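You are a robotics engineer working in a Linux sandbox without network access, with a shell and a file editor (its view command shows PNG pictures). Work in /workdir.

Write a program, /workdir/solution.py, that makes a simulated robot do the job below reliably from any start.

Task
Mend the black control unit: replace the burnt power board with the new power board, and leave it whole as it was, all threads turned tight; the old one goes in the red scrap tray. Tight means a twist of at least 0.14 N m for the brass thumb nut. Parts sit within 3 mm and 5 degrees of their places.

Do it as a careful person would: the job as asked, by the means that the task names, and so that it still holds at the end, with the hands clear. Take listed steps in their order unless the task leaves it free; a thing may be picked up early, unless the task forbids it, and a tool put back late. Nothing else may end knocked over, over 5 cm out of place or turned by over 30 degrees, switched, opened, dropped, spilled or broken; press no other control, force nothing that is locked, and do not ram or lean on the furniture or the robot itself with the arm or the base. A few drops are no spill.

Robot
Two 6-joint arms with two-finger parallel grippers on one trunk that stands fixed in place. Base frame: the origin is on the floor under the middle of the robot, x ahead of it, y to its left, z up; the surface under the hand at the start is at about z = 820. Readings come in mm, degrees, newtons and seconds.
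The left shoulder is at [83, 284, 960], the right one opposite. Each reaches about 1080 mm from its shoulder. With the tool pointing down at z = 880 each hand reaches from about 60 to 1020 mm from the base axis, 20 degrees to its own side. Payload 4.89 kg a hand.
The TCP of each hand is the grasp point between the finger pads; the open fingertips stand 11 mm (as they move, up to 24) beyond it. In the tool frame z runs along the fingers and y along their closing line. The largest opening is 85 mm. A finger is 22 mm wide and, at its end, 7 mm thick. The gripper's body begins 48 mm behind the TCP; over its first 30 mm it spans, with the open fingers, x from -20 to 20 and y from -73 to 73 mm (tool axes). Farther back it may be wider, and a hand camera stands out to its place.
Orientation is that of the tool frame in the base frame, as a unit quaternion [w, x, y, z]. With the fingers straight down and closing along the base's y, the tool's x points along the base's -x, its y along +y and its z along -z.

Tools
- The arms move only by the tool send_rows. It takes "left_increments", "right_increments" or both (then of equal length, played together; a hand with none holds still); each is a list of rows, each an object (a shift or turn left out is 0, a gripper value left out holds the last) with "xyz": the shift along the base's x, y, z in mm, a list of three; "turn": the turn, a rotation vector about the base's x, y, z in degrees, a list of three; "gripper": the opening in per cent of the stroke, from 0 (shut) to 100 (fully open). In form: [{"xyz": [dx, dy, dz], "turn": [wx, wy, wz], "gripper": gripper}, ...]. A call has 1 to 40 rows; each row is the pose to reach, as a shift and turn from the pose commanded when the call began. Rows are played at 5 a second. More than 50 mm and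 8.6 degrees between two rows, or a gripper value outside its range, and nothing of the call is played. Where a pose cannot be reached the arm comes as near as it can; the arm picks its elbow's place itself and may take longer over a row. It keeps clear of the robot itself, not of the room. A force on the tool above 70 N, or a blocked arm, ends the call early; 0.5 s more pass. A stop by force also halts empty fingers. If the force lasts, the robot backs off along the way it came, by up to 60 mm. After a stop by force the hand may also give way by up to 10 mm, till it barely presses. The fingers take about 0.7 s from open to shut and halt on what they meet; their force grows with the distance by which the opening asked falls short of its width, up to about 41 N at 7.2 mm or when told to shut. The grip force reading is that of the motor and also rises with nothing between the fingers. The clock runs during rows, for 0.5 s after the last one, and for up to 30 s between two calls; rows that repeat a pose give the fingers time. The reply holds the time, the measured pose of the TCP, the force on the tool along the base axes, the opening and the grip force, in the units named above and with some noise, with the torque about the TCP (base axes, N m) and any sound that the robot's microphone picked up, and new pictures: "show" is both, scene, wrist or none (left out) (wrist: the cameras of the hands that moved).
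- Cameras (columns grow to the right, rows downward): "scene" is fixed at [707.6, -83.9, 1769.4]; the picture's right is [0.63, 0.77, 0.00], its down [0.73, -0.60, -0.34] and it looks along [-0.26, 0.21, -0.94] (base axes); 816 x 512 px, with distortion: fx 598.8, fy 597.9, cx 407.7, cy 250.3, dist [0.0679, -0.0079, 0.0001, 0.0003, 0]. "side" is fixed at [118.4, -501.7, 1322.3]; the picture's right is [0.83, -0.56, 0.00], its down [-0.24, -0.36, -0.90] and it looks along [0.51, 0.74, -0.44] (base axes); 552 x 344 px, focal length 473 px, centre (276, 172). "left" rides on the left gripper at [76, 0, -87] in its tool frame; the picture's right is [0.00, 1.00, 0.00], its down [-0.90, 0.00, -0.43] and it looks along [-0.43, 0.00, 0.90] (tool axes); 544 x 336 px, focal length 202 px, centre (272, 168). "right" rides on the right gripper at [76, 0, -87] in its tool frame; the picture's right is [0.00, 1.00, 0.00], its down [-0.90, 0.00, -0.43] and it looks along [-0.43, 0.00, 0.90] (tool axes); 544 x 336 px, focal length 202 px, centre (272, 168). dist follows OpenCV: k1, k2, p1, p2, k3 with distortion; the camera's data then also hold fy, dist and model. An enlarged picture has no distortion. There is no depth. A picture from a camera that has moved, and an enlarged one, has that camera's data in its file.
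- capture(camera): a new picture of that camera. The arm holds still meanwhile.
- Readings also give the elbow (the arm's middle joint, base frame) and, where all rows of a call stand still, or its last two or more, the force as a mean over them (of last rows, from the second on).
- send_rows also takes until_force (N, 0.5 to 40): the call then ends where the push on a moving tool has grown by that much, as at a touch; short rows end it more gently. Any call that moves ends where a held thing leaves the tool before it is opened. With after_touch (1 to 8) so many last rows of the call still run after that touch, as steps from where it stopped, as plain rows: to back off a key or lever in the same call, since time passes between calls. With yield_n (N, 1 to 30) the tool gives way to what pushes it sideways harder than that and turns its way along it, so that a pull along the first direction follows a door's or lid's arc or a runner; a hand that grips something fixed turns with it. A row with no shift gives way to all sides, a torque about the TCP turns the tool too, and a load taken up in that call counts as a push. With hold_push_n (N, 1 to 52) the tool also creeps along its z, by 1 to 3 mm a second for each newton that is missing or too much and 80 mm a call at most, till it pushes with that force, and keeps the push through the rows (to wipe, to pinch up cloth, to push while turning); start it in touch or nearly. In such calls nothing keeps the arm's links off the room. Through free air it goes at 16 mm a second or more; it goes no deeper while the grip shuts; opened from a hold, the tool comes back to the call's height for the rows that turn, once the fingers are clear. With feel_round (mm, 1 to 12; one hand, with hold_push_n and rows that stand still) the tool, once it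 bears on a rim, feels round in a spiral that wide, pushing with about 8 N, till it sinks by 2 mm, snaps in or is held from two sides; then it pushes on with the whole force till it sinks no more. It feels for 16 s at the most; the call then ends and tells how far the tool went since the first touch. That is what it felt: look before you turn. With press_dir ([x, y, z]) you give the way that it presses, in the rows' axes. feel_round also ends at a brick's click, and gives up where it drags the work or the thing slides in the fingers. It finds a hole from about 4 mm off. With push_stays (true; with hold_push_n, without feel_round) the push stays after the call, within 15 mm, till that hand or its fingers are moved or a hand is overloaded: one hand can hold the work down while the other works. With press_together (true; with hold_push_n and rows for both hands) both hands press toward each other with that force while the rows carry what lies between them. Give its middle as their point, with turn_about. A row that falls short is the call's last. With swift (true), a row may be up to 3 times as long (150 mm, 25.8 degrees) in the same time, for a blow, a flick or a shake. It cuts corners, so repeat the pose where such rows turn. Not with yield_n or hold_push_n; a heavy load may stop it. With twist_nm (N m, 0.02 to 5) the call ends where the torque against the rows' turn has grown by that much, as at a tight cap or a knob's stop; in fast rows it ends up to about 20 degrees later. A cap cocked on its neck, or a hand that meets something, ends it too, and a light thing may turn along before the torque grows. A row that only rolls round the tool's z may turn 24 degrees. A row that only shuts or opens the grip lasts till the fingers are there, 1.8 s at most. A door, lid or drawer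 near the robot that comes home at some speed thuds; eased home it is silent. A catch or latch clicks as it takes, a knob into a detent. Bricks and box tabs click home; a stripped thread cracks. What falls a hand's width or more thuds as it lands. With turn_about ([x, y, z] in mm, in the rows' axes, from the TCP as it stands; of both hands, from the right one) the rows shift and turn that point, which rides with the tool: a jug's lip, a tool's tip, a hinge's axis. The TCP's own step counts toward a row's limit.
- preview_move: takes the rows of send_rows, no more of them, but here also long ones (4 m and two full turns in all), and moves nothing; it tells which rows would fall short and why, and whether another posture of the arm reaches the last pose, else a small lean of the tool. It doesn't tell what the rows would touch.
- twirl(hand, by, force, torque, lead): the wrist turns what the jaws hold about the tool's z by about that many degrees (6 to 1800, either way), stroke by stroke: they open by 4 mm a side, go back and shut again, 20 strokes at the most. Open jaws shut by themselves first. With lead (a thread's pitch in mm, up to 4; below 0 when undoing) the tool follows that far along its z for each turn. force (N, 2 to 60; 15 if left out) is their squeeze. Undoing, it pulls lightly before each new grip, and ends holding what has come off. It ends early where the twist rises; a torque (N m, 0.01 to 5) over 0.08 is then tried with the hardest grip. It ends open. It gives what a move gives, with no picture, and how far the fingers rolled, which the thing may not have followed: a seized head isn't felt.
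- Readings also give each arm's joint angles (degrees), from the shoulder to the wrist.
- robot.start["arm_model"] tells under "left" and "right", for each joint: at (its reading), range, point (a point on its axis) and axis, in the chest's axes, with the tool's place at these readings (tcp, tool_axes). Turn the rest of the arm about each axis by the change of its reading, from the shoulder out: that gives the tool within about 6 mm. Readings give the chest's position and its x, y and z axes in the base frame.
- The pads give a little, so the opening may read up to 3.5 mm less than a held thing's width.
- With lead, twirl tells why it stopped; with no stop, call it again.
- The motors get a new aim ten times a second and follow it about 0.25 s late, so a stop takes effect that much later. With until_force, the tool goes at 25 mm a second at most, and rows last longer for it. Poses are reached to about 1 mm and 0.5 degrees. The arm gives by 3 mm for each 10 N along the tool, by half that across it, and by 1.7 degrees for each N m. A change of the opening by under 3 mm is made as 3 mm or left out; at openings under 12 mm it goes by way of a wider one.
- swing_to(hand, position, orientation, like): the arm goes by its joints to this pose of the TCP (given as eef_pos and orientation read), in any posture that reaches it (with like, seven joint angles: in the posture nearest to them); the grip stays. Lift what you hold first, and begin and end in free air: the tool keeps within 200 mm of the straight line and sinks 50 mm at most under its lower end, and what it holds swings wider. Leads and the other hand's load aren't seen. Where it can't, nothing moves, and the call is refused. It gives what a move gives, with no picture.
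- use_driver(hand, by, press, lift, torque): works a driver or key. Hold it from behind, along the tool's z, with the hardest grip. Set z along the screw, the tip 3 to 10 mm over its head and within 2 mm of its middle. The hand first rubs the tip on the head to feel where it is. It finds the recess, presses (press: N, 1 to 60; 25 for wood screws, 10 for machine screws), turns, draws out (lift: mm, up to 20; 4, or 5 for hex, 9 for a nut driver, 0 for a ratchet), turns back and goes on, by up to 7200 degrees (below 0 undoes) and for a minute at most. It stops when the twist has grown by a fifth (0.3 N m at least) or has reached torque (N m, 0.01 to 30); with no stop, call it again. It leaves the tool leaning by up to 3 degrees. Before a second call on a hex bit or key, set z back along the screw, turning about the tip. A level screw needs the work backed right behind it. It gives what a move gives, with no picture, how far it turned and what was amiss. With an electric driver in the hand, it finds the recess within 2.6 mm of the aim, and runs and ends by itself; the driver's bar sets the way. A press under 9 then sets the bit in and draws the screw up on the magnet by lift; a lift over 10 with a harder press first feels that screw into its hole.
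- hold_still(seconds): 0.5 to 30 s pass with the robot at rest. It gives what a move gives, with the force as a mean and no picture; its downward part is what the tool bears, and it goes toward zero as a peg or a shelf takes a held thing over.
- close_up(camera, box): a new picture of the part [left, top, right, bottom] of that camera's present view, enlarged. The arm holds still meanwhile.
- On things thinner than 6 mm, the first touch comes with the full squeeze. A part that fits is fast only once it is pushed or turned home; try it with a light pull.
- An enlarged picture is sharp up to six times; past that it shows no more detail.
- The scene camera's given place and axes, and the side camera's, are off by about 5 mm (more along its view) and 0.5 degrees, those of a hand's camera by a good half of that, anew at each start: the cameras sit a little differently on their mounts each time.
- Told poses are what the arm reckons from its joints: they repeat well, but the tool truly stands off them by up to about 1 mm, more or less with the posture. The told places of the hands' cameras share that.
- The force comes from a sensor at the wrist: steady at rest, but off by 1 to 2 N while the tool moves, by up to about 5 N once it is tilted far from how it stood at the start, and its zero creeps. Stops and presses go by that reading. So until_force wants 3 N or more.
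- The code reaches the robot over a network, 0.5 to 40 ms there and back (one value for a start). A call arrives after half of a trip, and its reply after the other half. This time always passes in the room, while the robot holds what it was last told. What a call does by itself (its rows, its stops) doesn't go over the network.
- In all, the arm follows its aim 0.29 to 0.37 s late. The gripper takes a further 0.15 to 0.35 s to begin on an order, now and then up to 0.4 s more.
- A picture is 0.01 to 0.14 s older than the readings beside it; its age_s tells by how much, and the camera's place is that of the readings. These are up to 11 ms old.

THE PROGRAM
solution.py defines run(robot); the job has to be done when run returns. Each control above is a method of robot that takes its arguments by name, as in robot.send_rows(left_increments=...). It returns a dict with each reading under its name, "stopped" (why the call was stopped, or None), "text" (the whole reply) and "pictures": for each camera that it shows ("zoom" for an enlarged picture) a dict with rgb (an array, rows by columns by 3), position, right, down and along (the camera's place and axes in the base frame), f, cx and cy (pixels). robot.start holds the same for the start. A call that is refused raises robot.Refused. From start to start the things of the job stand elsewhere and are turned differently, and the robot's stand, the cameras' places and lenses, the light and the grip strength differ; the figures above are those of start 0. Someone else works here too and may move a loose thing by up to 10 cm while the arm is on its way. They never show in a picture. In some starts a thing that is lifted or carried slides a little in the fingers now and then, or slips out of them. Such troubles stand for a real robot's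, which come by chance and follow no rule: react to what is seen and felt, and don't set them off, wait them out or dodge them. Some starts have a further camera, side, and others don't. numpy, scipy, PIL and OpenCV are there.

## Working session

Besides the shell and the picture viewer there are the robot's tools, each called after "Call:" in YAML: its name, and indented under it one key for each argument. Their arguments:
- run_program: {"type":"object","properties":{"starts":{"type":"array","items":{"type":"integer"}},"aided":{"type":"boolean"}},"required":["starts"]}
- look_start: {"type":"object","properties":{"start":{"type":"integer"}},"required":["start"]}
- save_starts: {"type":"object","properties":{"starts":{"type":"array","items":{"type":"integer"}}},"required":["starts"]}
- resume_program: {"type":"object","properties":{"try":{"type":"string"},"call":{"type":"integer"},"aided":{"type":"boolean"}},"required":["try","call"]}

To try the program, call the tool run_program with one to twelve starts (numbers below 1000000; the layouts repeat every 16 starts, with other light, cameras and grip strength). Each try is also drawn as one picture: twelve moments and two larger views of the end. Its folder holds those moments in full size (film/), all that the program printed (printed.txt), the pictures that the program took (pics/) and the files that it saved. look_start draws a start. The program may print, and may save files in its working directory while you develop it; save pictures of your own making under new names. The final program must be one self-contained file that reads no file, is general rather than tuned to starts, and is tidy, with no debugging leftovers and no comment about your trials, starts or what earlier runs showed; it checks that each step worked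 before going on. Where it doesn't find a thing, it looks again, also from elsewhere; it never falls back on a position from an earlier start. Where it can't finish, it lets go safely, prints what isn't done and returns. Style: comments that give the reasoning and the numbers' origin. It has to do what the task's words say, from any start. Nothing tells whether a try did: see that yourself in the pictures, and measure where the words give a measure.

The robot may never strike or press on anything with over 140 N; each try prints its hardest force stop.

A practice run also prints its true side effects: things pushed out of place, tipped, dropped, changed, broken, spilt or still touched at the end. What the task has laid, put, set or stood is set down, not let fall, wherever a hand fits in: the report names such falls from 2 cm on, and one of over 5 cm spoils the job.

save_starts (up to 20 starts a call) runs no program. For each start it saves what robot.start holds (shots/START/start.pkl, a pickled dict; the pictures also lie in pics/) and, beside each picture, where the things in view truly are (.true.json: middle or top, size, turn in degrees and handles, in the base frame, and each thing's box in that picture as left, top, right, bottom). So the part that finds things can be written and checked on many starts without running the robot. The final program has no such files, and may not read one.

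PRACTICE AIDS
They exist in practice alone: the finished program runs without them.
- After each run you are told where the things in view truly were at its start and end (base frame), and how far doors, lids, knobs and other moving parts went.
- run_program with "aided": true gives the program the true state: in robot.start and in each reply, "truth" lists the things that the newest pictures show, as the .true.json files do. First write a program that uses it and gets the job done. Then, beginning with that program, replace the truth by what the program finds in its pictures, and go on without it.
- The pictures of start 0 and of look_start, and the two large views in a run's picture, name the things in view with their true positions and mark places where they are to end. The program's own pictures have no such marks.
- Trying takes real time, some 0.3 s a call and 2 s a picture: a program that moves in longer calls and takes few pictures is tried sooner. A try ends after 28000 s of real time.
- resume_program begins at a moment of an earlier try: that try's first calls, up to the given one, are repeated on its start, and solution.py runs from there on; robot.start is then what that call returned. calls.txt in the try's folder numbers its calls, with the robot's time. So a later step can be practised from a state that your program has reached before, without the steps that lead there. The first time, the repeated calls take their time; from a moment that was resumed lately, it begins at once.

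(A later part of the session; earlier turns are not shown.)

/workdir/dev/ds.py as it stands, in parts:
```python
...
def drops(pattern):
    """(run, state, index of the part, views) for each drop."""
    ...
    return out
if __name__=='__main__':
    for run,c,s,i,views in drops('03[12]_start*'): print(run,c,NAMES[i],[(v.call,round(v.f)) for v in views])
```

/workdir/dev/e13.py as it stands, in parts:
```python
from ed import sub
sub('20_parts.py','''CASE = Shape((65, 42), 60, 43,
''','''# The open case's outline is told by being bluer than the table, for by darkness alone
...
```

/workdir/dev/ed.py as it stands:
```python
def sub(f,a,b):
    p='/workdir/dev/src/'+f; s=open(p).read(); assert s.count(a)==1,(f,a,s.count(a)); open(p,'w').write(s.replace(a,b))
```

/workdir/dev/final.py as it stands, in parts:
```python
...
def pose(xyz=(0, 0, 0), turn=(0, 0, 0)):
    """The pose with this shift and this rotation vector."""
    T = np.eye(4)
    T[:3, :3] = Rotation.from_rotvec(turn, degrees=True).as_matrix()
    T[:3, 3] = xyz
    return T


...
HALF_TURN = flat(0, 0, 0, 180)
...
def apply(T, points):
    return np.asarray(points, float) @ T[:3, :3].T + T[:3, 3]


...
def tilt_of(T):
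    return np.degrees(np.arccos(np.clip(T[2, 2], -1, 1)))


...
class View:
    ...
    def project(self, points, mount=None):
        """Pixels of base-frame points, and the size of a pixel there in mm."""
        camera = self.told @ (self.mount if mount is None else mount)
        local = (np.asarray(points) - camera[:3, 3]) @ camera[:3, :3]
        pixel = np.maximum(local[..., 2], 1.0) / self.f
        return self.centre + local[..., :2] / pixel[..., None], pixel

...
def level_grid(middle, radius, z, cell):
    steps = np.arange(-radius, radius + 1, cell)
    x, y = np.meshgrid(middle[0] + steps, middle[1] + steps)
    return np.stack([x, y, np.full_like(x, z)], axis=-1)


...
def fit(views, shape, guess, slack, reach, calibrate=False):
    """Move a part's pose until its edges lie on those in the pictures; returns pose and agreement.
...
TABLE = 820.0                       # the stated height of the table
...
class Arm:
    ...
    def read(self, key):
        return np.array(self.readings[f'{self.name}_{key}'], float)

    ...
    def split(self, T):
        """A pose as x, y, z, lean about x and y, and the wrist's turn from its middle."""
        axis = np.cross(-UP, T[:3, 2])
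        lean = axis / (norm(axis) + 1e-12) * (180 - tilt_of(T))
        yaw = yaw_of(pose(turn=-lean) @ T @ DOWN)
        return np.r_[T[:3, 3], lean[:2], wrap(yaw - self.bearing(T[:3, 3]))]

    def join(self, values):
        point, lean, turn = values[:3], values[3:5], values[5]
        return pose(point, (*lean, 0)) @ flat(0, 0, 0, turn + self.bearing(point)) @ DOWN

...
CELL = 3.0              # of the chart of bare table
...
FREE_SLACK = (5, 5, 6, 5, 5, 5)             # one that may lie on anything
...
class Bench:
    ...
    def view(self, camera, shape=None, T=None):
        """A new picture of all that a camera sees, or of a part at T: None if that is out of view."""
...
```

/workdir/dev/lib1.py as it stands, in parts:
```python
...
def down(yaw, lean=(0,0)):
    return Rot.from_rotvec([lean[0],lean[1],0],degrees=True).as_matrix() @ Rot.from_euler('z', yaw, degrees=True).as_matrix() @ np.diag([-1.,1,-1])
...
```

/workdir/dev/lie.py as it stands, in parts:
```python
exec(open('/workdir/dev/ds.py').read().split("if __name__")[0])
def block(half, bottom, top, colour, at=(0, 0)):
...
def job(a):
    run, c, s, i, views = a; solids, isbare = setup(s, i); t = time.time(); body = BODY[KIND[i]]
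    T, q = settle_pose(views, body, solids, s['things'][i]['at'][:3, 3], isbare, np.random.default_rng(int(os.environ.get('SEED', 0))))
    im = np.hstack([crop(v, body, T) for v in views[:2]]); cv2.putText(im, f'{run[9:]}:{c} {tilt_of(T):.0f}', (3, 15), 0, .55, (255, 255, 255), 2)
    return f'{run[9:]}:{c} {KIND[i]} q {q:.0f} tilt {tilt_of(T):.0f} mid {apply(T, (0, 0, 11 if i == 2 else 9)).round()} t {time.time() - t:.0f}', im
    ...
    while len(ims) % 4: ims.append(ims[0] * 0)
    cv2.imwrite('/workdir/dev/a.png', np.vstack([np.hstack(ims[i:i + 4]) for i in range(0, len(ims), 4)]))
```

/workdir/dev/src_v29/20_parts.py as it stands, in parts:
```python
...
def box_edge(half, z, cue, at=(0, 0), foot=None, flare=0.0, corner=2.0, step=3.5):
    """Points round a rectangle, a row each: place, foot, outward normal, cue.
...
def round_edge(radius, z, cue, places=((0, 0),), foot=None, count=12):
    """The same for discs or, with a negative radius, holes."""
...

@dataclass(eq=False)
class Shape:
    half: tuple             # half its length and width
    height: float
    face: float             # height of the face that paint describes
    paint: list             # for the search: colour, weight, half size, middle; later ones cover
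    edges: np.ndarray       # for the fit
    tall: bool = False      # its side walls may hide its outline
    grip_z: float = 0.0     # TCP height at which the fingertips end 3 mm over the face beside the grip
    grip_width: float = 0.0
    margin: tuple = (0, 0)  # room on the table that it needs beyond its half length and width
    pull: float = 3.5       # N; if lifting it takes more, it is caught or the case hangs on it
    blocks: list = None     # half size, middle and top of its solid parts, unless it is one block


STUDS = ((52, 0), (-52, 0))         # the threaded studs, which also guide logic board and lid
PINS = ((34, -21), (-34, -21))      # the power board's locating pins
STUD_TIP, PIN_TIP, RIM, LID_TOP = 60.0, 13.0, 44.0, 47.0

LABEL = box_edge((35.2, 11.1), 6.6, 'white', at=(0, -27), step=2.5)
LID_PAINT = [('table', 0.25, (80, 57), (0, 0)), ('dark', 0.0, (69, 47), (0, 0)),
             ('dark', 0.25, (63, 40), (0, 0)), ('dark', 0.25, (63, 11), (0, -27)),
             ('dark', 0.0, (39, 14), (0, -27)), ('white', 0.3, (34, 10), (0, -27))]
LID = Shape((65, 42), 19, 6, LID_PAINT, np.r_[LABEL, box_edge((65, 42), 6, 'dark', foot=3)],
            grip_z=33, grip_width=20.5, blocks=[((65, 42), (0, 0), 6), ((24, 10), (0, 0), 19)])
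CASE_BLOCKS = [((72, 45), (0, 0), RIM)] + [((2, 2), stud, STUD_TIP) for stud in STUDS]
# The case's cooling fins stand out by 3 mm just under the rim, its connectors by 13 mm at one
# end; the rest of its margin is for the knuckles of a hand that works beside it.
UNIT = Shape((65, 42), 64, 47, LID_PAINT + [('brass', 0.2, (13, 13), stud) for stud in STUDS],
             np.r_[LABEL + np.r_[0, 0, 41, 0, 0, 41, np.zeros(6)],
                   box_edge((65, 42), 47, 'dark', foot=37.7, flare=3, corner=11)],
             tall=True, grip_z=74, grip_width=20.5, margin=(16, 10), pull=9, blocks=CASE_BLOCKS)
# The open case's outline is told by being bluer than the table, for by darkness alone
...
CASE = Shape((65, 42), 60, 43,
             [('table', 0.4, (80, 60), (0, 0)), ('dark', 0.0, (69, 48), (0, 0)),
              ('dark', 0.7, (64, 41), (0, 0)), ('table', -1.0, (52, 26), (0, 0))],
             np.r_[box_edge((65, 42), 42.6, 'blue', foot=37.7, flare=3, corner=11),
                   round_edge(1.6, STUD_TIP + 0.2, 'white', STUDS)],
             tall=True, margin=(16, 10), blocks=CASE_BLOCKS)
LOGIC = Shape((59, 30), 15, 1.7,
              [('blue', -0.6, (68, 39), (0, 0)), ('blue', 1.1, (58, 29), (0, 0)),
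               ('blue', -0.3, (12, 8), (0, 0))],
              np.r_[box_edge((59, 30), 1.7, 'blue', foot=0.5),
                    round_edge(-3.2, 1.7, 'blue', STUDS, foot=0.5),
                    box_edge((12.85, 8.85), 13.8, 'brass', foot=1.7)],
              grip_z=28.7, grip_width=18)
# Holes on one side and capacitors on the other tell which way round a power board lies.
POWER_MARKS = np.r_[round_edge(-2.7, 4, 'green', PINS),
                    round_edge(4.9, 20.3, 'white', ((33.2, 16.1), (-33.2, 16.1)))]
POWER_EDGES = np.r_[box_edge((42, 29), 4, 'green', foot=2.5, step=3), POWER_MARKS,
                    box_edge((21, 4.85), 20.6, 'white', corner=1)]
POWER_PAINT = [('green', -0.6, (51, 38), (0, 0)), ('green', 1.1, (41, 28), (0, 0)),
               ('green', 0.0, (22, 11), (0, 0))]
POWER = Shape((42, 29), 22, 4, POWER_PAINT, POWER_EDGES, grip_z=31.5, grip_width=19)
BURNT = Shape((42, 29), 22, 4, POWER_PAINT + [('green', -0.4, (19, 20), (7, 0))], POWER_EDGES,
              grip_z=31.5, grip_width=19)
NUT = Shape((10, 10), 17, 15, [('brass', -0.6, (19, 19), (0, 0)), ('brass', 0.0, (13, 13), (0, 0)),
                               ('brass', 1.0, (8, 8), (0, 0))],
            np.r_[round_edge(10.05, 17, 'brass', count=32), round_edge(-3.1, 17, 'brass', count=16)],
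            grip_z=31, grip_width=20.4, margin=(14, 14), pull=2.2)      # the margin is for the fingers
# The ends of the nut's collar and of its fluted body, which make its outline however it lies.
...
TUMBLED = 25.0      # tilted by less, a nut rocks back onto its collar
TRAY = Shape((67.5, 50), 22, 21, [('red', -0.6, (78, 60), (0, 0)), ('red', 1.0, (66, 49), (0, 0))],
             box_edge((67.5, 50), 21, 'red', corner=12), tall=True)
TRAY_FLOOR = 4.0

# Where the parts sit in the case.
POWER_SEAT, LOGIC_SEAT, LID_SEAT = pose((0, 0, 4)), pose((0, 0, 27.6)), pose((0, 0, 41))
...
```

```bash
cd /workdir/dev; cat > src/35_lying.py <<'E'


# ----------------------------------------------------------------------------
# Seeing how a fallen board lies: it may lean on something, stand on an edge or be
# upside down. Its pose is the one at which its faces cover most of their own colours.
# ----------------------------------------------------------------------------

# What a square millimetre of each colour counts for: most for the small marks, and less
# for metal, which mirrors and so looks either dark or white.
WORTH = {'green': 1, 'blue': 1, 'brass': 3, 'white': 3, 'dark': 0.7, 'metal': 0.7, 'mixed': 0}


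def skin(body, step):
    """Points about a step apart on a body's outside: places, weighted normals and colours' numbers.

    A thin face counts as 5 mm wide, for a board on its edge may show nothing else.
    """
    rows = []
    for block, axis, side in itertools.product(body, range(3), (-1, 1)):
        counts = np.ceil(2 * block.half / step)
        ticks = [[side] if i == axis else (2 * np.arange(n) + 1) / n - 1 for i, n in enumerate(counts)]
        places = apply(block.at, list(itertools.product(*ticks)) * block.half)
        normal = side * np.eye(3)[axis]
        weight = WORTH[block.colour] * np.prod(np.delete(np.maximum(2 * block.half / counts, 5), axis))
        rows += [(place, weight * normal, list(WORTH).index(block.colour))
                 for place in places[clearance(places + 0.1 * normal, body) > 0]]
    return [np.array(column) for column in zip(*rows)]


class Evidence:
    """What one picture says for (1) or against (-1) each colour of a sought part.

    Colours that the known blocks account for say nothing, and neither do dark
    and white where the table is not bare; is_bare tells that of points on it.
    """

    def __init__(self, view, blocks, is_bare):
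        self.view, self.camera = view, view.told @ view.mount
        eye = self.camera[:3, 3]
        v, u = np.indices(view.rgb.shape[:2])
        rays = np.dstack([(np.dstack([u, v]) - view.centre) / view.f, np.ones_like(u)]) @ self.camera[:3, :3].T
        self.depth = (TABLE - eye[2]) / np.minimum(rays[..., 2], -0.01)
        self.pixel = np.median(self.depth) / view.f
        ground = eye + rays * self.depth[..., None]
        maps, known = view.colours(ground), dict.fromkeys(('dark', 'white'), ~is_bare(ground))
        for block in blocks:
            sides = np.array([-block.half, block.half]) - apply(inv(block.at), eye)
            depths = sides[:, None, None] / (rays @ block.at[:3, :3])
            entry = depths.min(axis=0).max(axis=-1)
            hit = entry < depths.max(axis=0).min(axis=-1)
            self.depth[hit] = np.minimum(self.depth, entry)[hit]
            for colour in [block.colour] if block.colour in maps else ['dark', 'white']:
                known[colour] = known.get(colour, False) | hit
        for colour, where in known.items():     # the fall may have pushed a thing by a few mm
            maps[colour] = np.minimum(maps[colour], 1 - 0.5 * self.spread(np.float32(where), 4))
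        maps.update(metal=np.maximum(maps['dark'], maps['white']), mixed=0 * maps['dark'])
        self.sharp = self.maps = np.array([2 * maps[colour] - 1 for colour in WORTH])

    def spread(self, image, by):
        return cv2.dilate(image, np.ones((2 * round(by / self.pixel) + 1,) * 2))

    def soften(self, blur):
        """Let a pose that is off by about so many mm still find its colours."""
        sigma = max(blur / self.pixel / 1.5, 0.5)
        self.maps = np.array([cv2.GaussianBlur(self.spread(image, blur / 2), (0, 0), sigma)
                              for image in self.sharp])
        self.maps[:, [0, -1]] = self.maps[:, :, [0, -1]] = 0    # nothing is known beyond the picture

    def says(self, poses, places, colours):
        """What it says of each place of a part at each of the poses."""
        local = np.float32(inv(self.camera) @ poses)[:, :3] @ np.float32(np.c_[places, np.ones(len(places))].T)
        u, v = (np.clip(local[:, i] / local[:, 2] * self.view.f + self.view.centre[i] + 0.5,
                        0, self.depth.shape[1 - i] - 1).astype(int) for i in (0, 1))
        return self.maps[colours, v, u] * (local[:, 2] < self.depth[v, u] + 4)

    def score(self, poses, places, normals, colours):
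        """The area, as seen from 230 mm, that speaks for each pose, less that against it."""
        eye = (inv(poses) @ self.camera[:, 3])[:, :3]
        facing = np.maximum(eye @ normals.T - np.sum(places * normals, axis=1), 0)
        return np.sum(self.says(poses, places, colours) * facing, axis=1) * 230 ** 2 / norm(eye, axis=1) ** 3


def stack(turns, pivots, targets):
    """Poses that turn by the rotations and bring each pivot to its target."""
    poses = np.tile(np.eye(4), (len(turns), 1, 1))
    poses[:, :3, :3], poses[:, :3, 3] = turns.as_matrix(), targets - turns.apply(pivots)
    return poses


def fit_body(views, body, place, blocks, is_bare):
    """The pose of a body within 170 mm of a place, among known blocks, and its score.

    Random poses that put a colour where most views show it are bred, ever fewer and finer.
    """
    random = np.random.default_rng()
    evidence = [Evidence(view, blocks, is_bare) for view in views]
    outline = np.concatenate([apply(block.at, block.half * list(itertools.product((-1, 0, 1), (-1, 0, 1), (-1, 1))))
                              for block in body])

    def score(poses):
        # It rests on something, and is inside nothing.
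        points = outline @ poses[:, :3, :3].transpose(0, 2, 1) + poses[:, None, :3, 3]
        room = np.minimum(clearance(points, blocks), points[..., 2] - TABLE).min(axis=1)
        return (np.mean([one.score(poses, places, normals, colours) for one in evidence], axis=0)
                - 25 * np.maximum(abs(room) - 1 - blur / 2, 0))

    space = np.r_[place[:2], TABLE] + random.uniform((-170, -170, 0), (170, 170, 75), (400000, 3))
    places, _, colours = skin(body, 14)
    for one in evidence:
        one.soften(3)
    poses = []
    for colour in set(colours):
        votes = sum(one.says(np.eye(4)[None], space, colour)[0] > 0.2 for one in evidence) ** 6 + 1e-9
        targets = random.choice(space, 12000, p=votes / votes.sum())
        poses.extend(stack(Rotation.random(12000, random), random.choice(places[colours == colour], 12000), targets))
    poses = np.array(poses)
    for step, blur, parents, children, rounds in ((14, 5, 300, 10, 6), (10, 3, 60, 20, 8),
                                                  (7, 1.5, 12, 40, 10), (4, 0.6, 3, 60, 12)):
        places, normals, colours = skin(body, step)
        for one in evidence:
            one.soften(blur)
        scores = np.concatenate([score(some) for some in np.array_split(poses, len(poses) // 3000 + 1)])
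        poses = poses[np.argsort(-scores)[:parents]]
        for _ in range(rounds):
            sizes = blur * 2 ** random.uniform(-1.5, 1.5, (parents * children, 1))
            sizes[::children] = 0       # the parent stays in the race
            turns, shifts = random.normal(0, [[[1.5]], [[0.6]]], (2, len(sizes), 3)) * sizes
            pivots = random.choice(outline, len(sizes))
            poses = np.repeat(poses, children, axis=0) @ stack(Rotation.from_rotvec(turns, degrees=True),
                                                               pivots, pivots + shifts)
            scores = score(poses).reshape(parents, children)
            poses = poses.reshape(parents, children, 4, 4)[range(parents), scores.argmax(axis=1)]
    return poses[scores.max(axis=1).argmax()], scores.max()
E
python - <<'E'
from ed import sub
sub('20_parts.py', '''@dataclass(eq=False)
class Shape:
''', '''@dataclass
class Block:
    """A solid box of one colour."""
    at: np.ndarray
    half: np.ndarray
    colour: str


def slab(half, bottom, top, colour, at=(0, 0)):
    return Block(pose((*at, (bottom + top) / 2)), np.r_[half, (top - bottom) / 2], colour)


def placed(body, T):
    return [Block(T @ block.at, block.half, block.colour) for block in body]


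def clearance(points, blocks):
    """How far each point stays from the nearest of the blocks; below 0 inside one."""
    room = np.full(points.shape[:-1], np.inf)
    for block in blocks:
        beyond = abs(apply(inv(block.at), points) - 0) - block.half
        room = np.minimum(room, norm(np.maximum(beyond, 0), axis=-1) + np.minimum(beyond.max(axis=-1), 0))
    return room


@dataclass(eq=False)
class Shape:
'''.replace(' - 0)', ')'))
sub('20_parts.py', '''    edges: np.ndarray       # for the fit
''', '''    edges: np.ndarray       # for the fit
    body: list              # its blocks
''')
sub('20_parts.py', '''    blocks: list = None     # half size, middle and top of its solid parts, unless it is one block
''', '')
sub('20_parts.py', '''            grip_z=33, grip_width=20.5, blocks=[((65, 42), (0, 0), 6), ((24, 10), (0, 0), 19)])
CASE_BLOCKS = [((72, 45), (0, 0), RIM)] + [((2, 2), stud, STUD_TIP) for stud in STUDS]
# The case's cooling fins stand out by 3 mm just under the rim, its connectors by 13 mm at one
# end; the rest of its margin is for the knuckles of a hand that works beside it.
''', '''            [slab((65, 42), 3, 6, 'dark'), slab((61, 38), 0, 3, 'dark'), slab((24, 10), 6, 19, 'dark'),
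             slab((35, 11), 6, 6.6, 'white', (0, -27))], grip_z=33, grip_width=20.5)
# The case's cooling fins stand out by 3 mm just under the rim, its connectors by 13 mm at one
# end; the rest of its margin is for the knuckles of a hand that works beside it.
CASE_BODY = [slab((65, 42), 0, 4, 'dark'), slab((6.5, 30), 8, 22, 'white', (71.5, 0)),
             *(slab((65, 3), 0, RIM, 'dark', (0, y)) for y in (-42, 42)),
             *(slab((1.5, 42), 0, RIM, 'dark', (x, 0)) for x in (-63.5, 63.5)),
             *(slab((4.5, 4.5), 4, 27.6, 'metal', stud) for stud in STUDS),
             *(slab((2, 2), 4, STUD_TIP, 'metal', stud) for stud in STUDS)]
''')
sub('20_parts.py', '''             tall=True, grip_z=74, grip_width=20.5, margin=(16, 10), pull=9, blocks=CASE_BLOCKS)''',
 '''             CASE_BODY, tall=True, grip_z=74, grip_width=20.5, margin=(16, 10), pull=9)''')
sub('20_parts.py', '''             tall=True, margin=(16, 10), blocks=CASE_BLOCKS)''', '''             CASE_BODY, tall=True, margin=(16, 10))''')
sub('20_parts.py', '''              grip_z=28.7, grip_width=18)''', '''              [slab((59, 30), 0, 1.7, 'blue'), slab((12.85, 8.85), 1.7, 13.8, 'brass')],
              grip_z=28.7, grip_width=18)''')
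sub('20_parts.py', '''POWER_MARKS = np.r_[round_edge(-2.7, 4, 'green', PINS),
                    round_edge(4.9, 20.3, 'white', ((33.2, 16.1), (-33.2, 16.1)))]
''', '''CAPACITORS = ((33.2, 16.1), (-33.2, 16.1))
POWER_MARKS = np.r_[round_edge(-2.7, 4, 'green', PINS), round_edge(4.9, 20.3, 'white', CAPACITORS)]
''')
sub('20_parts.py', '''POWER = Shape((42, 29), 22, 4, POWER_PAINT, POWER_EDGES, grip_z=31.5, grip_width=19)
BURNT = Shape((42, 29), 22, 4, POWER_PAINT + [('green', -0.4, (19, 20), (7, 0))], POWER_EDGES,
''', '''POWER_BODY = [slab((42, 29), 0, 2.5, 'metal'), slab((42, 29), 2.5, 4, 'green'), slab((21, 9.5), 4, 20.6, 'metal'),
              *(slab((4.5, 4.5), 4, 20.3, 'mixed', at) for at in CAPACITORS)]
POWER = Shape((42, 29), 22, 4, POWER_PAINT, POWER_EDGES, POWER_BODY, grip_z=31.5, grip_width=19)
BURNT = Shape((42, 29), 22, 4, POWER_PAINT + [('green', -0.4, (19, 20), (7, 0))], POWER_EDGES, POWER_BODY,
''')
sub('20_parts.py', '''            grip_z=31, grip_width=20.4, margin=(14, 14), pull=2.2)      # the margin is for the fingers''',
'''            [slab((10, 10), 0, 17, 'brass')],
            grip_z=31, grip_width=20.4, margin=(14, 14), pull=2.2)      # the margin is for the fingers''')
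sub('20_parts.py', '''             box_edge((67.5, 50), 21, 'red', corner=12), tall=True)
TRAY_FLOOR = 4.0
''', '''             box_edge((67.5, 50), 21, 'red', corner=12),
             [slab((62, 45), 0, TRAY_FLOOR, 'red'), *(slab((67.5, 2.5), 0, 22, 'red', (0, y)) for y in (-47.5, 47.5)),
              *(slab((2.5, 50), 0, 22, 'red', (x, 0)) for x in (-65, 65))], tall=True)
''')
sub('20_parts.py', '''TRAY = Shape(''', '''TRAY_FLOOR = 4.0
TRAY = Shape(''')
E
cat > t33.py <<'E'
exec(open('/workdir/dev/ds.py').read().split("if __name__")[0])
SH=[CASE,TRAY,POWER,BURNT,LOGIC,LID,NUT,NUT]
def draw_body(im, view, body, T, k=1):
    for b in body:
        cs = np.array(list(itertools.product((-1, 1), repeat=3))); uv = (view.project(apply(T @ b.at, b.half * cs))[0] + .5) * k
        for i, j in itertools.combinations(range(8), 2):
            if np.sum(cs[i] != cs[j]) == 1: cv2.line(im, tuple(np.int32(uv[i])), tuple(np.int32(uv[j])), (0, 0, 255) if b.at[2,3] < 5 else (255, 0, 255), 1)
def crop(view, body, T, size=200):
    uv, px = view.project(T[:3, 3]); k = size / (190 / px)
    im = cv2.resize(view.rgb[..., ::-1].astype(np.uint8), None, fx=k, fy=k, interpolation=cv2.INTER_CUBIC); draw_body(im, view, body, T, k)
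    return cv2.getRectSubPix(im, (size, size), tuple(map(float, uv * k)))
def setup(s, i):
    blocks = [b for j, t in enumerate(s['things']) if j != i and t['at'] is not None and norm((t['at'] - s['things'][i]['at'])[:2, 3]) < 300 for b in placed(SH[j].body, t['at'])]
    grid = level_grid((700, -120), 630, TABLE, CELL); bare = binary_erosion(np.unpackbits(s['bare'])[:grid[..., 0].size].reshape(grid.shape[:2]).astype(bool), iterations=4)
    def isbare(p):
        cells = np.rint((p[..., 1::-1] - grid[0, 0, 1::-1]) / CELL).astype(int); return bare[tuple(np.moveaxis(np.clip(cells, 0, len(bare) - 1), -1, 0))]
    return blocks, isbare
def job(a):
    run, c, s, i, views = a; blocks, isbare = setup(s, i); t = time.time(); body = SH[i].body
    for v in views:
        if v.f < 210: v.rgb = v.rgb[:203]
    T, q = fit_body(views, body, s['things'][i]['at'][:3, 3], blocks, isbare); t = time.time() - t
    mid = lambda T: apply(T, (0, 0, SH[i].height / 2)).round()
    extra = ''
    if tilt_of(T) < 60:
        P, a = max((fit(views, SH[i], T @ H, FREE_SLACK, 4) for H in (np.eye(4), HALF_TURN)[:1 + (i == 2)]), key=lambda f: f[1]); extra = f'| edges {a:.2f} {tilt_of(P):.0f} {mid(P)}'
    im = np.hstack([crop(v, body, T) for v in views[:2]]); cv2.putText(im, f'{run[9:]}:{c} {tilt_of(T):.0f}', (3, 15), 0, .55, (255, 255, 255), 2)
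    return f'{run[9:]}:{c} q {q:.0f} tilt {tilt_of(T):.0f} {mid(T)} t {t:.0f} {extra}', im, (run, c, T)
if __name__ == '__main__':
    import multiprocessing as mp
    res = mp.Pool(2).map(job, drops(sys.argv[1]))
    ims = [r[1] for r in res]; print('\n'.join(r[0] for r in res)); pickle.dump([r[2] for r in res], open(f'/workdir/dev/poses_{sys.argv[1][:3]}.pkl', 'wb'))
    while len(ims) % 4: ims.append(ims[0] * 0)
    cv2.imwrite('/workdir/dev/a.png', np.vstack([np.hstack(ims[i:i + 4]) for i in range(0, len(ims), 4)]))
E
OMP_NUM_THREADS=1 python t33.py '031_start*'
```

```text
11:213 q 4397 tilt 16 [ 632. -147.  850.] t 15 | edges 0.80 16 [ 632. -148.  847.]
11:268 q 4278 tilt 2 [ 536. -174.  832.] t 15 | edges 0.86 0 [ 537. -174.  831.]
11:304 q 2442 tilt 24 [580. -26. 843.] t 16 | edges 0.93 24 [580. -25. 842.]
11:360 q 3563 tilt 178 [712. -73. 834.] t 15 
200:214 q 3664 tilt 21 [ 780. -124.  849.] t 10 | edges 0.82 24 [ 780. -123.  848.]
202:209 q 2462 tilt 45 [600. -74. 863.] t 15 | edges 0.75 46 [600. -73. 862.]
209:248 q 2958 tilt 171 [ 546. -147.  836.] t 10 
211:248 q 5337 tilt 2 [ 807. -111.  877.] t 14 | edges 0.92 0 [ 807. -111.  876.]
213:216 q 826 tilt 53 [ 567. -104.  855.] t 15 | edges 0.59 55 [ 568. -102.  854.]
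215:224 q 1202 tilt 38 [714. -62. 854.] t 15 | edges 0.71 37 [715. -62. 854.]
5:212 q 2798 tilt 178 [578.  24. 835.] t 15 
7:215 q 285 tilt 113 [ 693. -171.  847.] t 15 
9:217 q 679 tilt 135 [ 874. -210.  835.] t 10 
```

```bash
cd /workdir; ls dev dev/src; wc -l dev/src/*.py solution.py; cmp solution.py dev/final_v30.py && echo same
```

```text
dev:
a.png
a.py
b.png
build.sh
charts.pkl
charts.png
debug.py
ds.py
e1.py
e10.py
e11.py
e12.py
e13.py
e14.py
e15.py
e16.py
e17.py
e2.py
e3.py
e4.py
e5.py
e6.py
e7.py
e8.py
e9.py
ed.py
final.py
final_v30.py
hgeo.py
inject.py
lg.py
lib0.py
lib1.py
lie.py
m0.npy
m0.png
m0T.npy
m1.png
m2.png
m3.png
meas0.py
meas1.py
mkcharts.py
mont.py
p1.py
poses_031.pkl
sfm.py
sfm2.py
sm.py
src
src_v18
src_v21
src_v24
src_v27
src_v29
state.py
t1.py
t10.py
t11.py
t11b.py
t12.py
t13.py
t14.py
t15.py
t16.py
t17.py
t18.py
t19.py
t2.py
t20.py
t21.pkl
t21.py
t22.pkl
t22.py
t23.py
t24.py
t25.py
t26.py
t27.py
t28.py
t29.py
t3.py
t30.py
t31.py
t32.py
t33.py
t4.py
t5.py
t6.py
t7.py
t8.py
t9.py
vis.py
x1.py
x2.py
x3.py
x4.py
x_drop.py
x_survey.py

dev/src:
00_head.py
10_geometry.py
20_parts.py
30_vision.py
35_lying.py
40_arm.py
50_eyes.py
60_handling.py
65_holding.py
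70_repair.py
    24 dev/src/00_head.py
    64 dev/src/10_geometry.py
   167 dev/src/20_parts.py
   256 dev/src/30_vision.py
   133 dev/src/35_lying.py
   181 dev/src/40_arm.py
   312 dev/src/50_eyes.py
   403 dev/src/60_handling.py
   138 dev/src/65_holding.py
   316 dev/src/70_repair.py
  1825 solution.py
  3819 total
same
```

```bash
cd /workdir; cat dev/src/00_head.py dev/src/10_geometry.py dev/src/20_parts.py
```

```text
"""Replace the burnt power board of the black control unit.

The unit is a stack on two threaded studs: power board, logic board, lid and two brass
thumb nuts. The right hand takes it apart, laying each part on bare table, puts the burnt
board in the red tray, and builds it up again on the new board. The left hand holds the
light case down while the nuts are turned and the logic board is drawn.

A part is looked at from close by before it is taken and after it is put down, every move
into contact ends by touch, and a step that has not worked is tried again after whatever
fell has been found and laid flat.
"""

import itertools
from contextlib import contextmanager, suppress
from dataclasses import dataclass

import cv2
import numpy as np
from numpy.linalg import inv, norm
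from scipy.ndimage import binary_closing, binary_erosion, distance_transform_edt, gaussian_filter1d, label
from scipy.optimize import least_squares
from scipy.spatial.transform import Rotation


# ----------------------------------------------------------------------------
# Poses: 4 x 4 matrices in the base frame, in mm and degrees.
# ----------------------------------------------------------------------------

UP = np.array([0.0, 0.0, 1.0])


def pose(xyz=(0, 0, 0), turn=(0, 0, 0)):
    """The pose with this shift and this rotation vector."""
    T = np.eye(4)
    T[:3, :3] = Rotation.from_rotvec(turn, degrees=True).as_matrix()
    T[:3, 3] = xyz
    return T


def flat(x, y, z, yaw=0.0):
    """The pose of a thing that lies level."""
    return pose((x, y, z), (0, 0, yaw))


HALF_TURN = flat(0, 0, 0, 180)


def lifted(T, height):
    return pose((0, 0, height)) @ T


def apply(T, points):
    return np.asarray(points, float) @ T[:3, :3].T + T[:3, 3]


def turn_of(T):
    return Rotation.from_matrix(T[:3, :3]).as_rotvec(degrees=True)


def yaw_of(T):
    return np.degrees(np.arctan2(T[1, 0], T[0, 0]))


def tilt_of(T):
    return np.degrees(np.arccos(np.clip(T[2, 2], -1, 1)))


def levelled(T):
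    return flat(*T[:3, 3], yaw_of(T))


def slid(start, T):
    """The pose nearest to T that a thing reaches from start by sliding on its support."""
    change = inv(start) @ T
    return start @ flat(*change[:2, 3], 0, yaw_of(change))


def apart(A, B):
    """Distance and angle between two poses."""
    return norm(A[:3, 3] - B[:3, 3]), norm(turn_of(inv(A) @ B))


def wrap(angle):
    return (angle + 180) % 360 - 180


def heading(angle):
    return np.array([np.cos(np.radians(angle)), np.sin(np.radians(angle)), 0.0])


# ----------------------------------------------------------------------------
# The parts. All sizes are those of the parts themselves, as measured. A part's
# frame lies in the middle of its underside, with x along its length and z up.
# ----------------------------------------------------------------------------

# Weights on log R, G, B that make a face stand out from what surrounds it.
# Steps in these logs do not change with exposure or colour cast.
CUES = {
    'white': (0.33, 0.33, 0.33), 'dark': (-0.8, -0.2, 0.0),
    'green': (-1.0, 1.3, -0.3), 'blue': (-1.0, 0.0, 1.0),
    'red': (1.0, -1.0, 0.0), 'brass': (0.5, 1.0, -0.5),
}


def box_edge(half, z, cue, at=(0, 0), foot=None, flare=0.0, corner=2.0, step=3.5):
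    """Points round a rectangle, a row each: place, foot, outward normal, cue.

    The foot is the edge below it, which forms the outline when seen from that side.
    On the long sides it stands out by flare.
    """
    rows = []
    for axis, side in itertools.product((0, 1), (-1, 1)):
        run = half[1 - axis] - corner
        for s in np.linspace(-run, run, int(2 * run / step) + 2):
            p, n = np.array([*at, z], float), np.zeros(3)
            p[axis] += side * half[axis]
            p[1 - axis] += s
            n[axis] = side
            rows.append([*p, *(p + axis * flare * n)[:2], z if foot is None else foot,
                         *n, *CUES[cue]])
    return np.array(rows)


def round_edge(radius, z, cue, places=((0, 0),), foot=None, count=12):
    """The same for discs or, with a negative radius, holes."""
    rows = []
    for at, angle in itertools.product(places, np.arange(count) * 360 / count):
        n = heading(angle)
        p = np.array([*at, z]) + radius * n
        rows.append([*p, *p[:2], z if foot is None else foot, *n, *CUES[cue]])
    return np.array(rows)


@dataclass
class Block:
    """A solid box of one colour."""
    at: np.ndarray
    half: np.ndarray
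    colour: str


def slab(half, bottom, top, colour, at=(0, 0)):
    return Block(pose((*at, (bottom + top) / 2)), np.r_[half, (top - bottom) / 2], colour)


def placed(body, T):
    return [Block(T @ block.at, block.half, block.colour) for block in body]


def clearance(points, blocks):
    """How far each point stays from the nearest of the blocks; below 0 inside one."""
    room = np.full(points.shape[:-1], np.inf)
    for block in blocks:
        beyond = abs(apply(inv(block.at), points)) - block.half
        room = np.minimum(room, norm(np.maximum(beyond, 0), axis=-1) + np.minimum(beyond.max(axis=-1), 0))
    return room


@dataclass(eq=False)
class Shape:
    half: tuple             # half its length and width
    height: float
    face: float             # height of the face that paint describes
    paint: list             # for the search: colour, weight, half size, middle; later ones cover
    edges: np.ndarray       # for the fit
    body: list              # its blocks
    tall: bool = False      # its side walls may hide its outline
    grip_z: float = 0.0     # TCP height at which the fingertips end 3 mm over the face beside the grip
    grip_width: float = 0.0
    margin: tuple = (0, 0)  # room on the table that it needs beyond its half length and width
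    pull: float = 3.5       # N; if lifting it takes more, it is caught or the case hangs on it


STUDS = ((52, 0), (-52, 0))         # the threaded studs, which also guide logic board and lid
PINS = ((34, -21), (-34, -21))      # the power board's locating pins
STUD_TIP, PIN_TIP, RIM, LID_TOP = 60.0, 13.0, 44.0, 47.0

LABEL = box_edge((35.2, 11.1), 6.6, 'white', at=(0, -27), step=2.5)
LID_PAINT = [('table', 0.25, (80, 57), (0, 0)), ('dark', 0.0, (69, 47), (0, 0)),
             ('dark', 0.25, (63, 40), (0, 0)), ('dark', 0.25, (63, 11), (0, -27)),
             ('dark', 0.0, (39, 14), (0, -27)), ('white', 0.3, (34, 10), (0, -27))]
LID = Shape((65, 42), 19, 6, LID_PAINT, np.r_[LABEL, box_edge((65, 42), 6, 'dark', foot=3)],
            [slab((65, 42), 3, 6, 'dark'), slab((61, 38), 0, 3, 'dark'), slab((24, 10), 6, 19, 'dark'),
             slab((35, 11), 6, 6.6, 'white', (0, -27))], grip_z=33, grip_width=20.5)
# The case's cooling fins stand out by 3 mm just under the rim, its connectors by 13 mm at one
# end; the rest of its margin is for the knuckles of a hand that works beside it.
CASE_BODY = [slab((65, 42), 0, 4, 'dark'), slab((6.5, 30), 8, 22, 'white', (71.5, 0)),
             *(slab((65, 3), 0, RIM, 'dark', (0, y)) for y in (-42, 42)),
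             *(slab((1.5, 42), 0, RIM, 'dark', (x, 0)) for x in (-63.5, 63.5)),
             *(slab((4.5, 4.5), 4, 27.6, 'metal', stud) for stud in STUDS),
             *(slab((2, 2), 4, STUD_TIP, 'metal', stud) for stud in STUDS)]
UNIT = Shape((65, 42), 64, 47, LID_PAINT + [('brass', 0.2, (13, 13), stud) for stud in STUDS],
             np.r_[LABEL + np.r_[0, 0, 41, 0, 0, 41, np.zeros(6)],
                   box_edge((65, 42), 47, 'dark', foot=37.7, flare=3, corner=11)],
             CASE_BODY, tall=True, grip_z=74, grip_width=20.5, margin=(16, 10), pull=9)
# The open case's outline is told by being bluer than the table, for by darkness alone
# the inner edge of its rim would pass for the outer one.
CASE = Shape((65, 42), 60, 43,
             [('table', 0.4, (80, 60), (0, 0)), ('dark', 0.0, (69, 48), (0, 0)),
              ('dark', 0.7, (64, 41), (0, 0)), ('table', -1.0, (52, 26), (0, 0))],
             np.r_[box_edge((65, 42), 42.6, 'blue', foot=37.7, flare=3, corner=11),
                   round_edge(1.6, STUD_TIP + 0.2, 'white', STUDS)],
             CASE_BODY, tall=True, margin=(16, 10))
LOGIC = Shape((59, 30), 15, 1.7,
              [('blue', -0.6, (68, 39), (0, 0)), ('blue', 1.1, (58, 29), (0, 0)),
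               ('blue', -0.3, (12, 8), (0, 0))],
              np.r_[box_edge((59, 30), 1.7, 'blue', foot=0.5),
                    round_edge(-3.2, 1.7, 'blue', STUDS, foot=0.5),
                    box_edge((12.85, 8.85), 13.8, 'brass', foot=1.7)],
              [slab((59, 30), 0, 1.7, 'blue'), slab((12.85, 8.85), 1.7, 13.8, 'brass')],
              grip_z=28.7, grip_width=18)
# Holes on one side and capacitors on the other tell which way round a power board lies.
CAPACITORS = ((33.2, 16.1), (-33.2, 16.1))
POWER_MARKS = np.r_[round_edge(-2.7, 4, 'green', PINS), round_edge(4.9, 20.3, 'white', CAPACITORS)]
POWER_EDGES = np.r_[box_edge((42, 29), 4, 'green', foot=2.5, step=3), POWER_MARKS,
                    box_edge((21, 4.85), 20.6, 'white', corner=1)]
POWER_PAINT = [('green', -0.6, (51, 38), (0, 0)), ('green', 1.1, (41, 28), (0, 0)),
               ('green', 0.0, (22, 11), (0, 0))]
POWER_BODY = [slab((42, 29), 0, 2.5, 'metal'), slab((42, 29), 2.5, 4, 'green'), slab((21, 9.5), 4, 20.6, 'metal'),
              *(slab((4.5, 4.5), 4, 20.3, 'mixed', at) for at in CAPACITORS)]
POWER = Shape((42, 29), 22, 4, POWER_PAINT, POWER_EDGES, POWER_BODY, grip_z=31.5, grip_width=19)
BURNT = Shape((42, 29), 22, 4, POWER_PAINT + [('green', -0.4, (19, 20), (7, 0))], POWER_EDGES, POWER_BODY,
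              grip_z=31.5, grip_width=19)
NUT = Shape((10, 10), 17, 15, [('brass', -0.6, (19, 19), (0, 0)), ('brass', 0.0, (13, 13), (0, 0)),
                               ('brass', 1.0, (8, 8), (0, 0))],
            np.r_[round_edge(10.05, 17, 'brass', count=32), round_edge(-3.1, 17, 'brass', count=16)],
            [slab((10, 10), 0, 17, 'brass')],
            grip_z=31, grip_width=20.4, margin=(14, 14), pull=2.2)      # the margin is for the fingers
# The ends of the nut's collar and of its fluted body, which make its outline however it lies.
NUT_RIMS = np.array([radius * heading(angle) + (0, 0, z) for angle in range(0, 360, 12)
                     for radius, z in ((6.2, 0), (9.9, 4.8), (9.9, 16.3))])
NUT_MIDDLE = 10.0
TUMBLED = 25.0      # tilted by less, a nut rocks back onto its collar
TRAY_FLOOR = 4.0
TRAY = Shape((67.5, 50), 22, 21, [('red', -0.6, (78, 60), (0, 0)), ('red', 1.0, (66, 49), (0, 0))],
             box_edge((67.5, 50), 21, 'red', corner=12),
             [slab((62, 45), 0, TRAY_FLOOR, 'red'), *(slab((67.5, 2.5), 0, 22, 'red', (0, y)) for y in (-47.5, 47.5)),
              *(slab((2.5, 50), 0, 22, 'red', (x, 0)) for x in (-65, 65))], tall=True)

# Where the parts sit in the case.
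POWER_SEAT, LOGIC_SEAT, LID_SEAT = pose((0, 0, 4)), pose((0, 0, 27.6)), pose((0, 0, 41))
NUT_SEATS = [pose((*stud, 47)) for stud in STUDS]
NUT_REST = 4.7      # how high over its seat a loose nut rests on the start of the thread


def tipped(angle):
    """The pose of a nut that touches the level z = 0 with its middle over the origin, tipped toward x."""
    T = pose(turn=(0, angle, 0)) @ pose((0, 0, -NUT_MIDDLE))
    return lifted(T, -apply(T, NUT_RIMS)[:, 2].min())


def support(T):
    """The level frame in which a nut at T is so tipped, and the angle."""
    angle = np.degrees(np.arctan2(-T[2, 0], T[2, 2]))
    return T @ inv(tipped(angle)), angle
```

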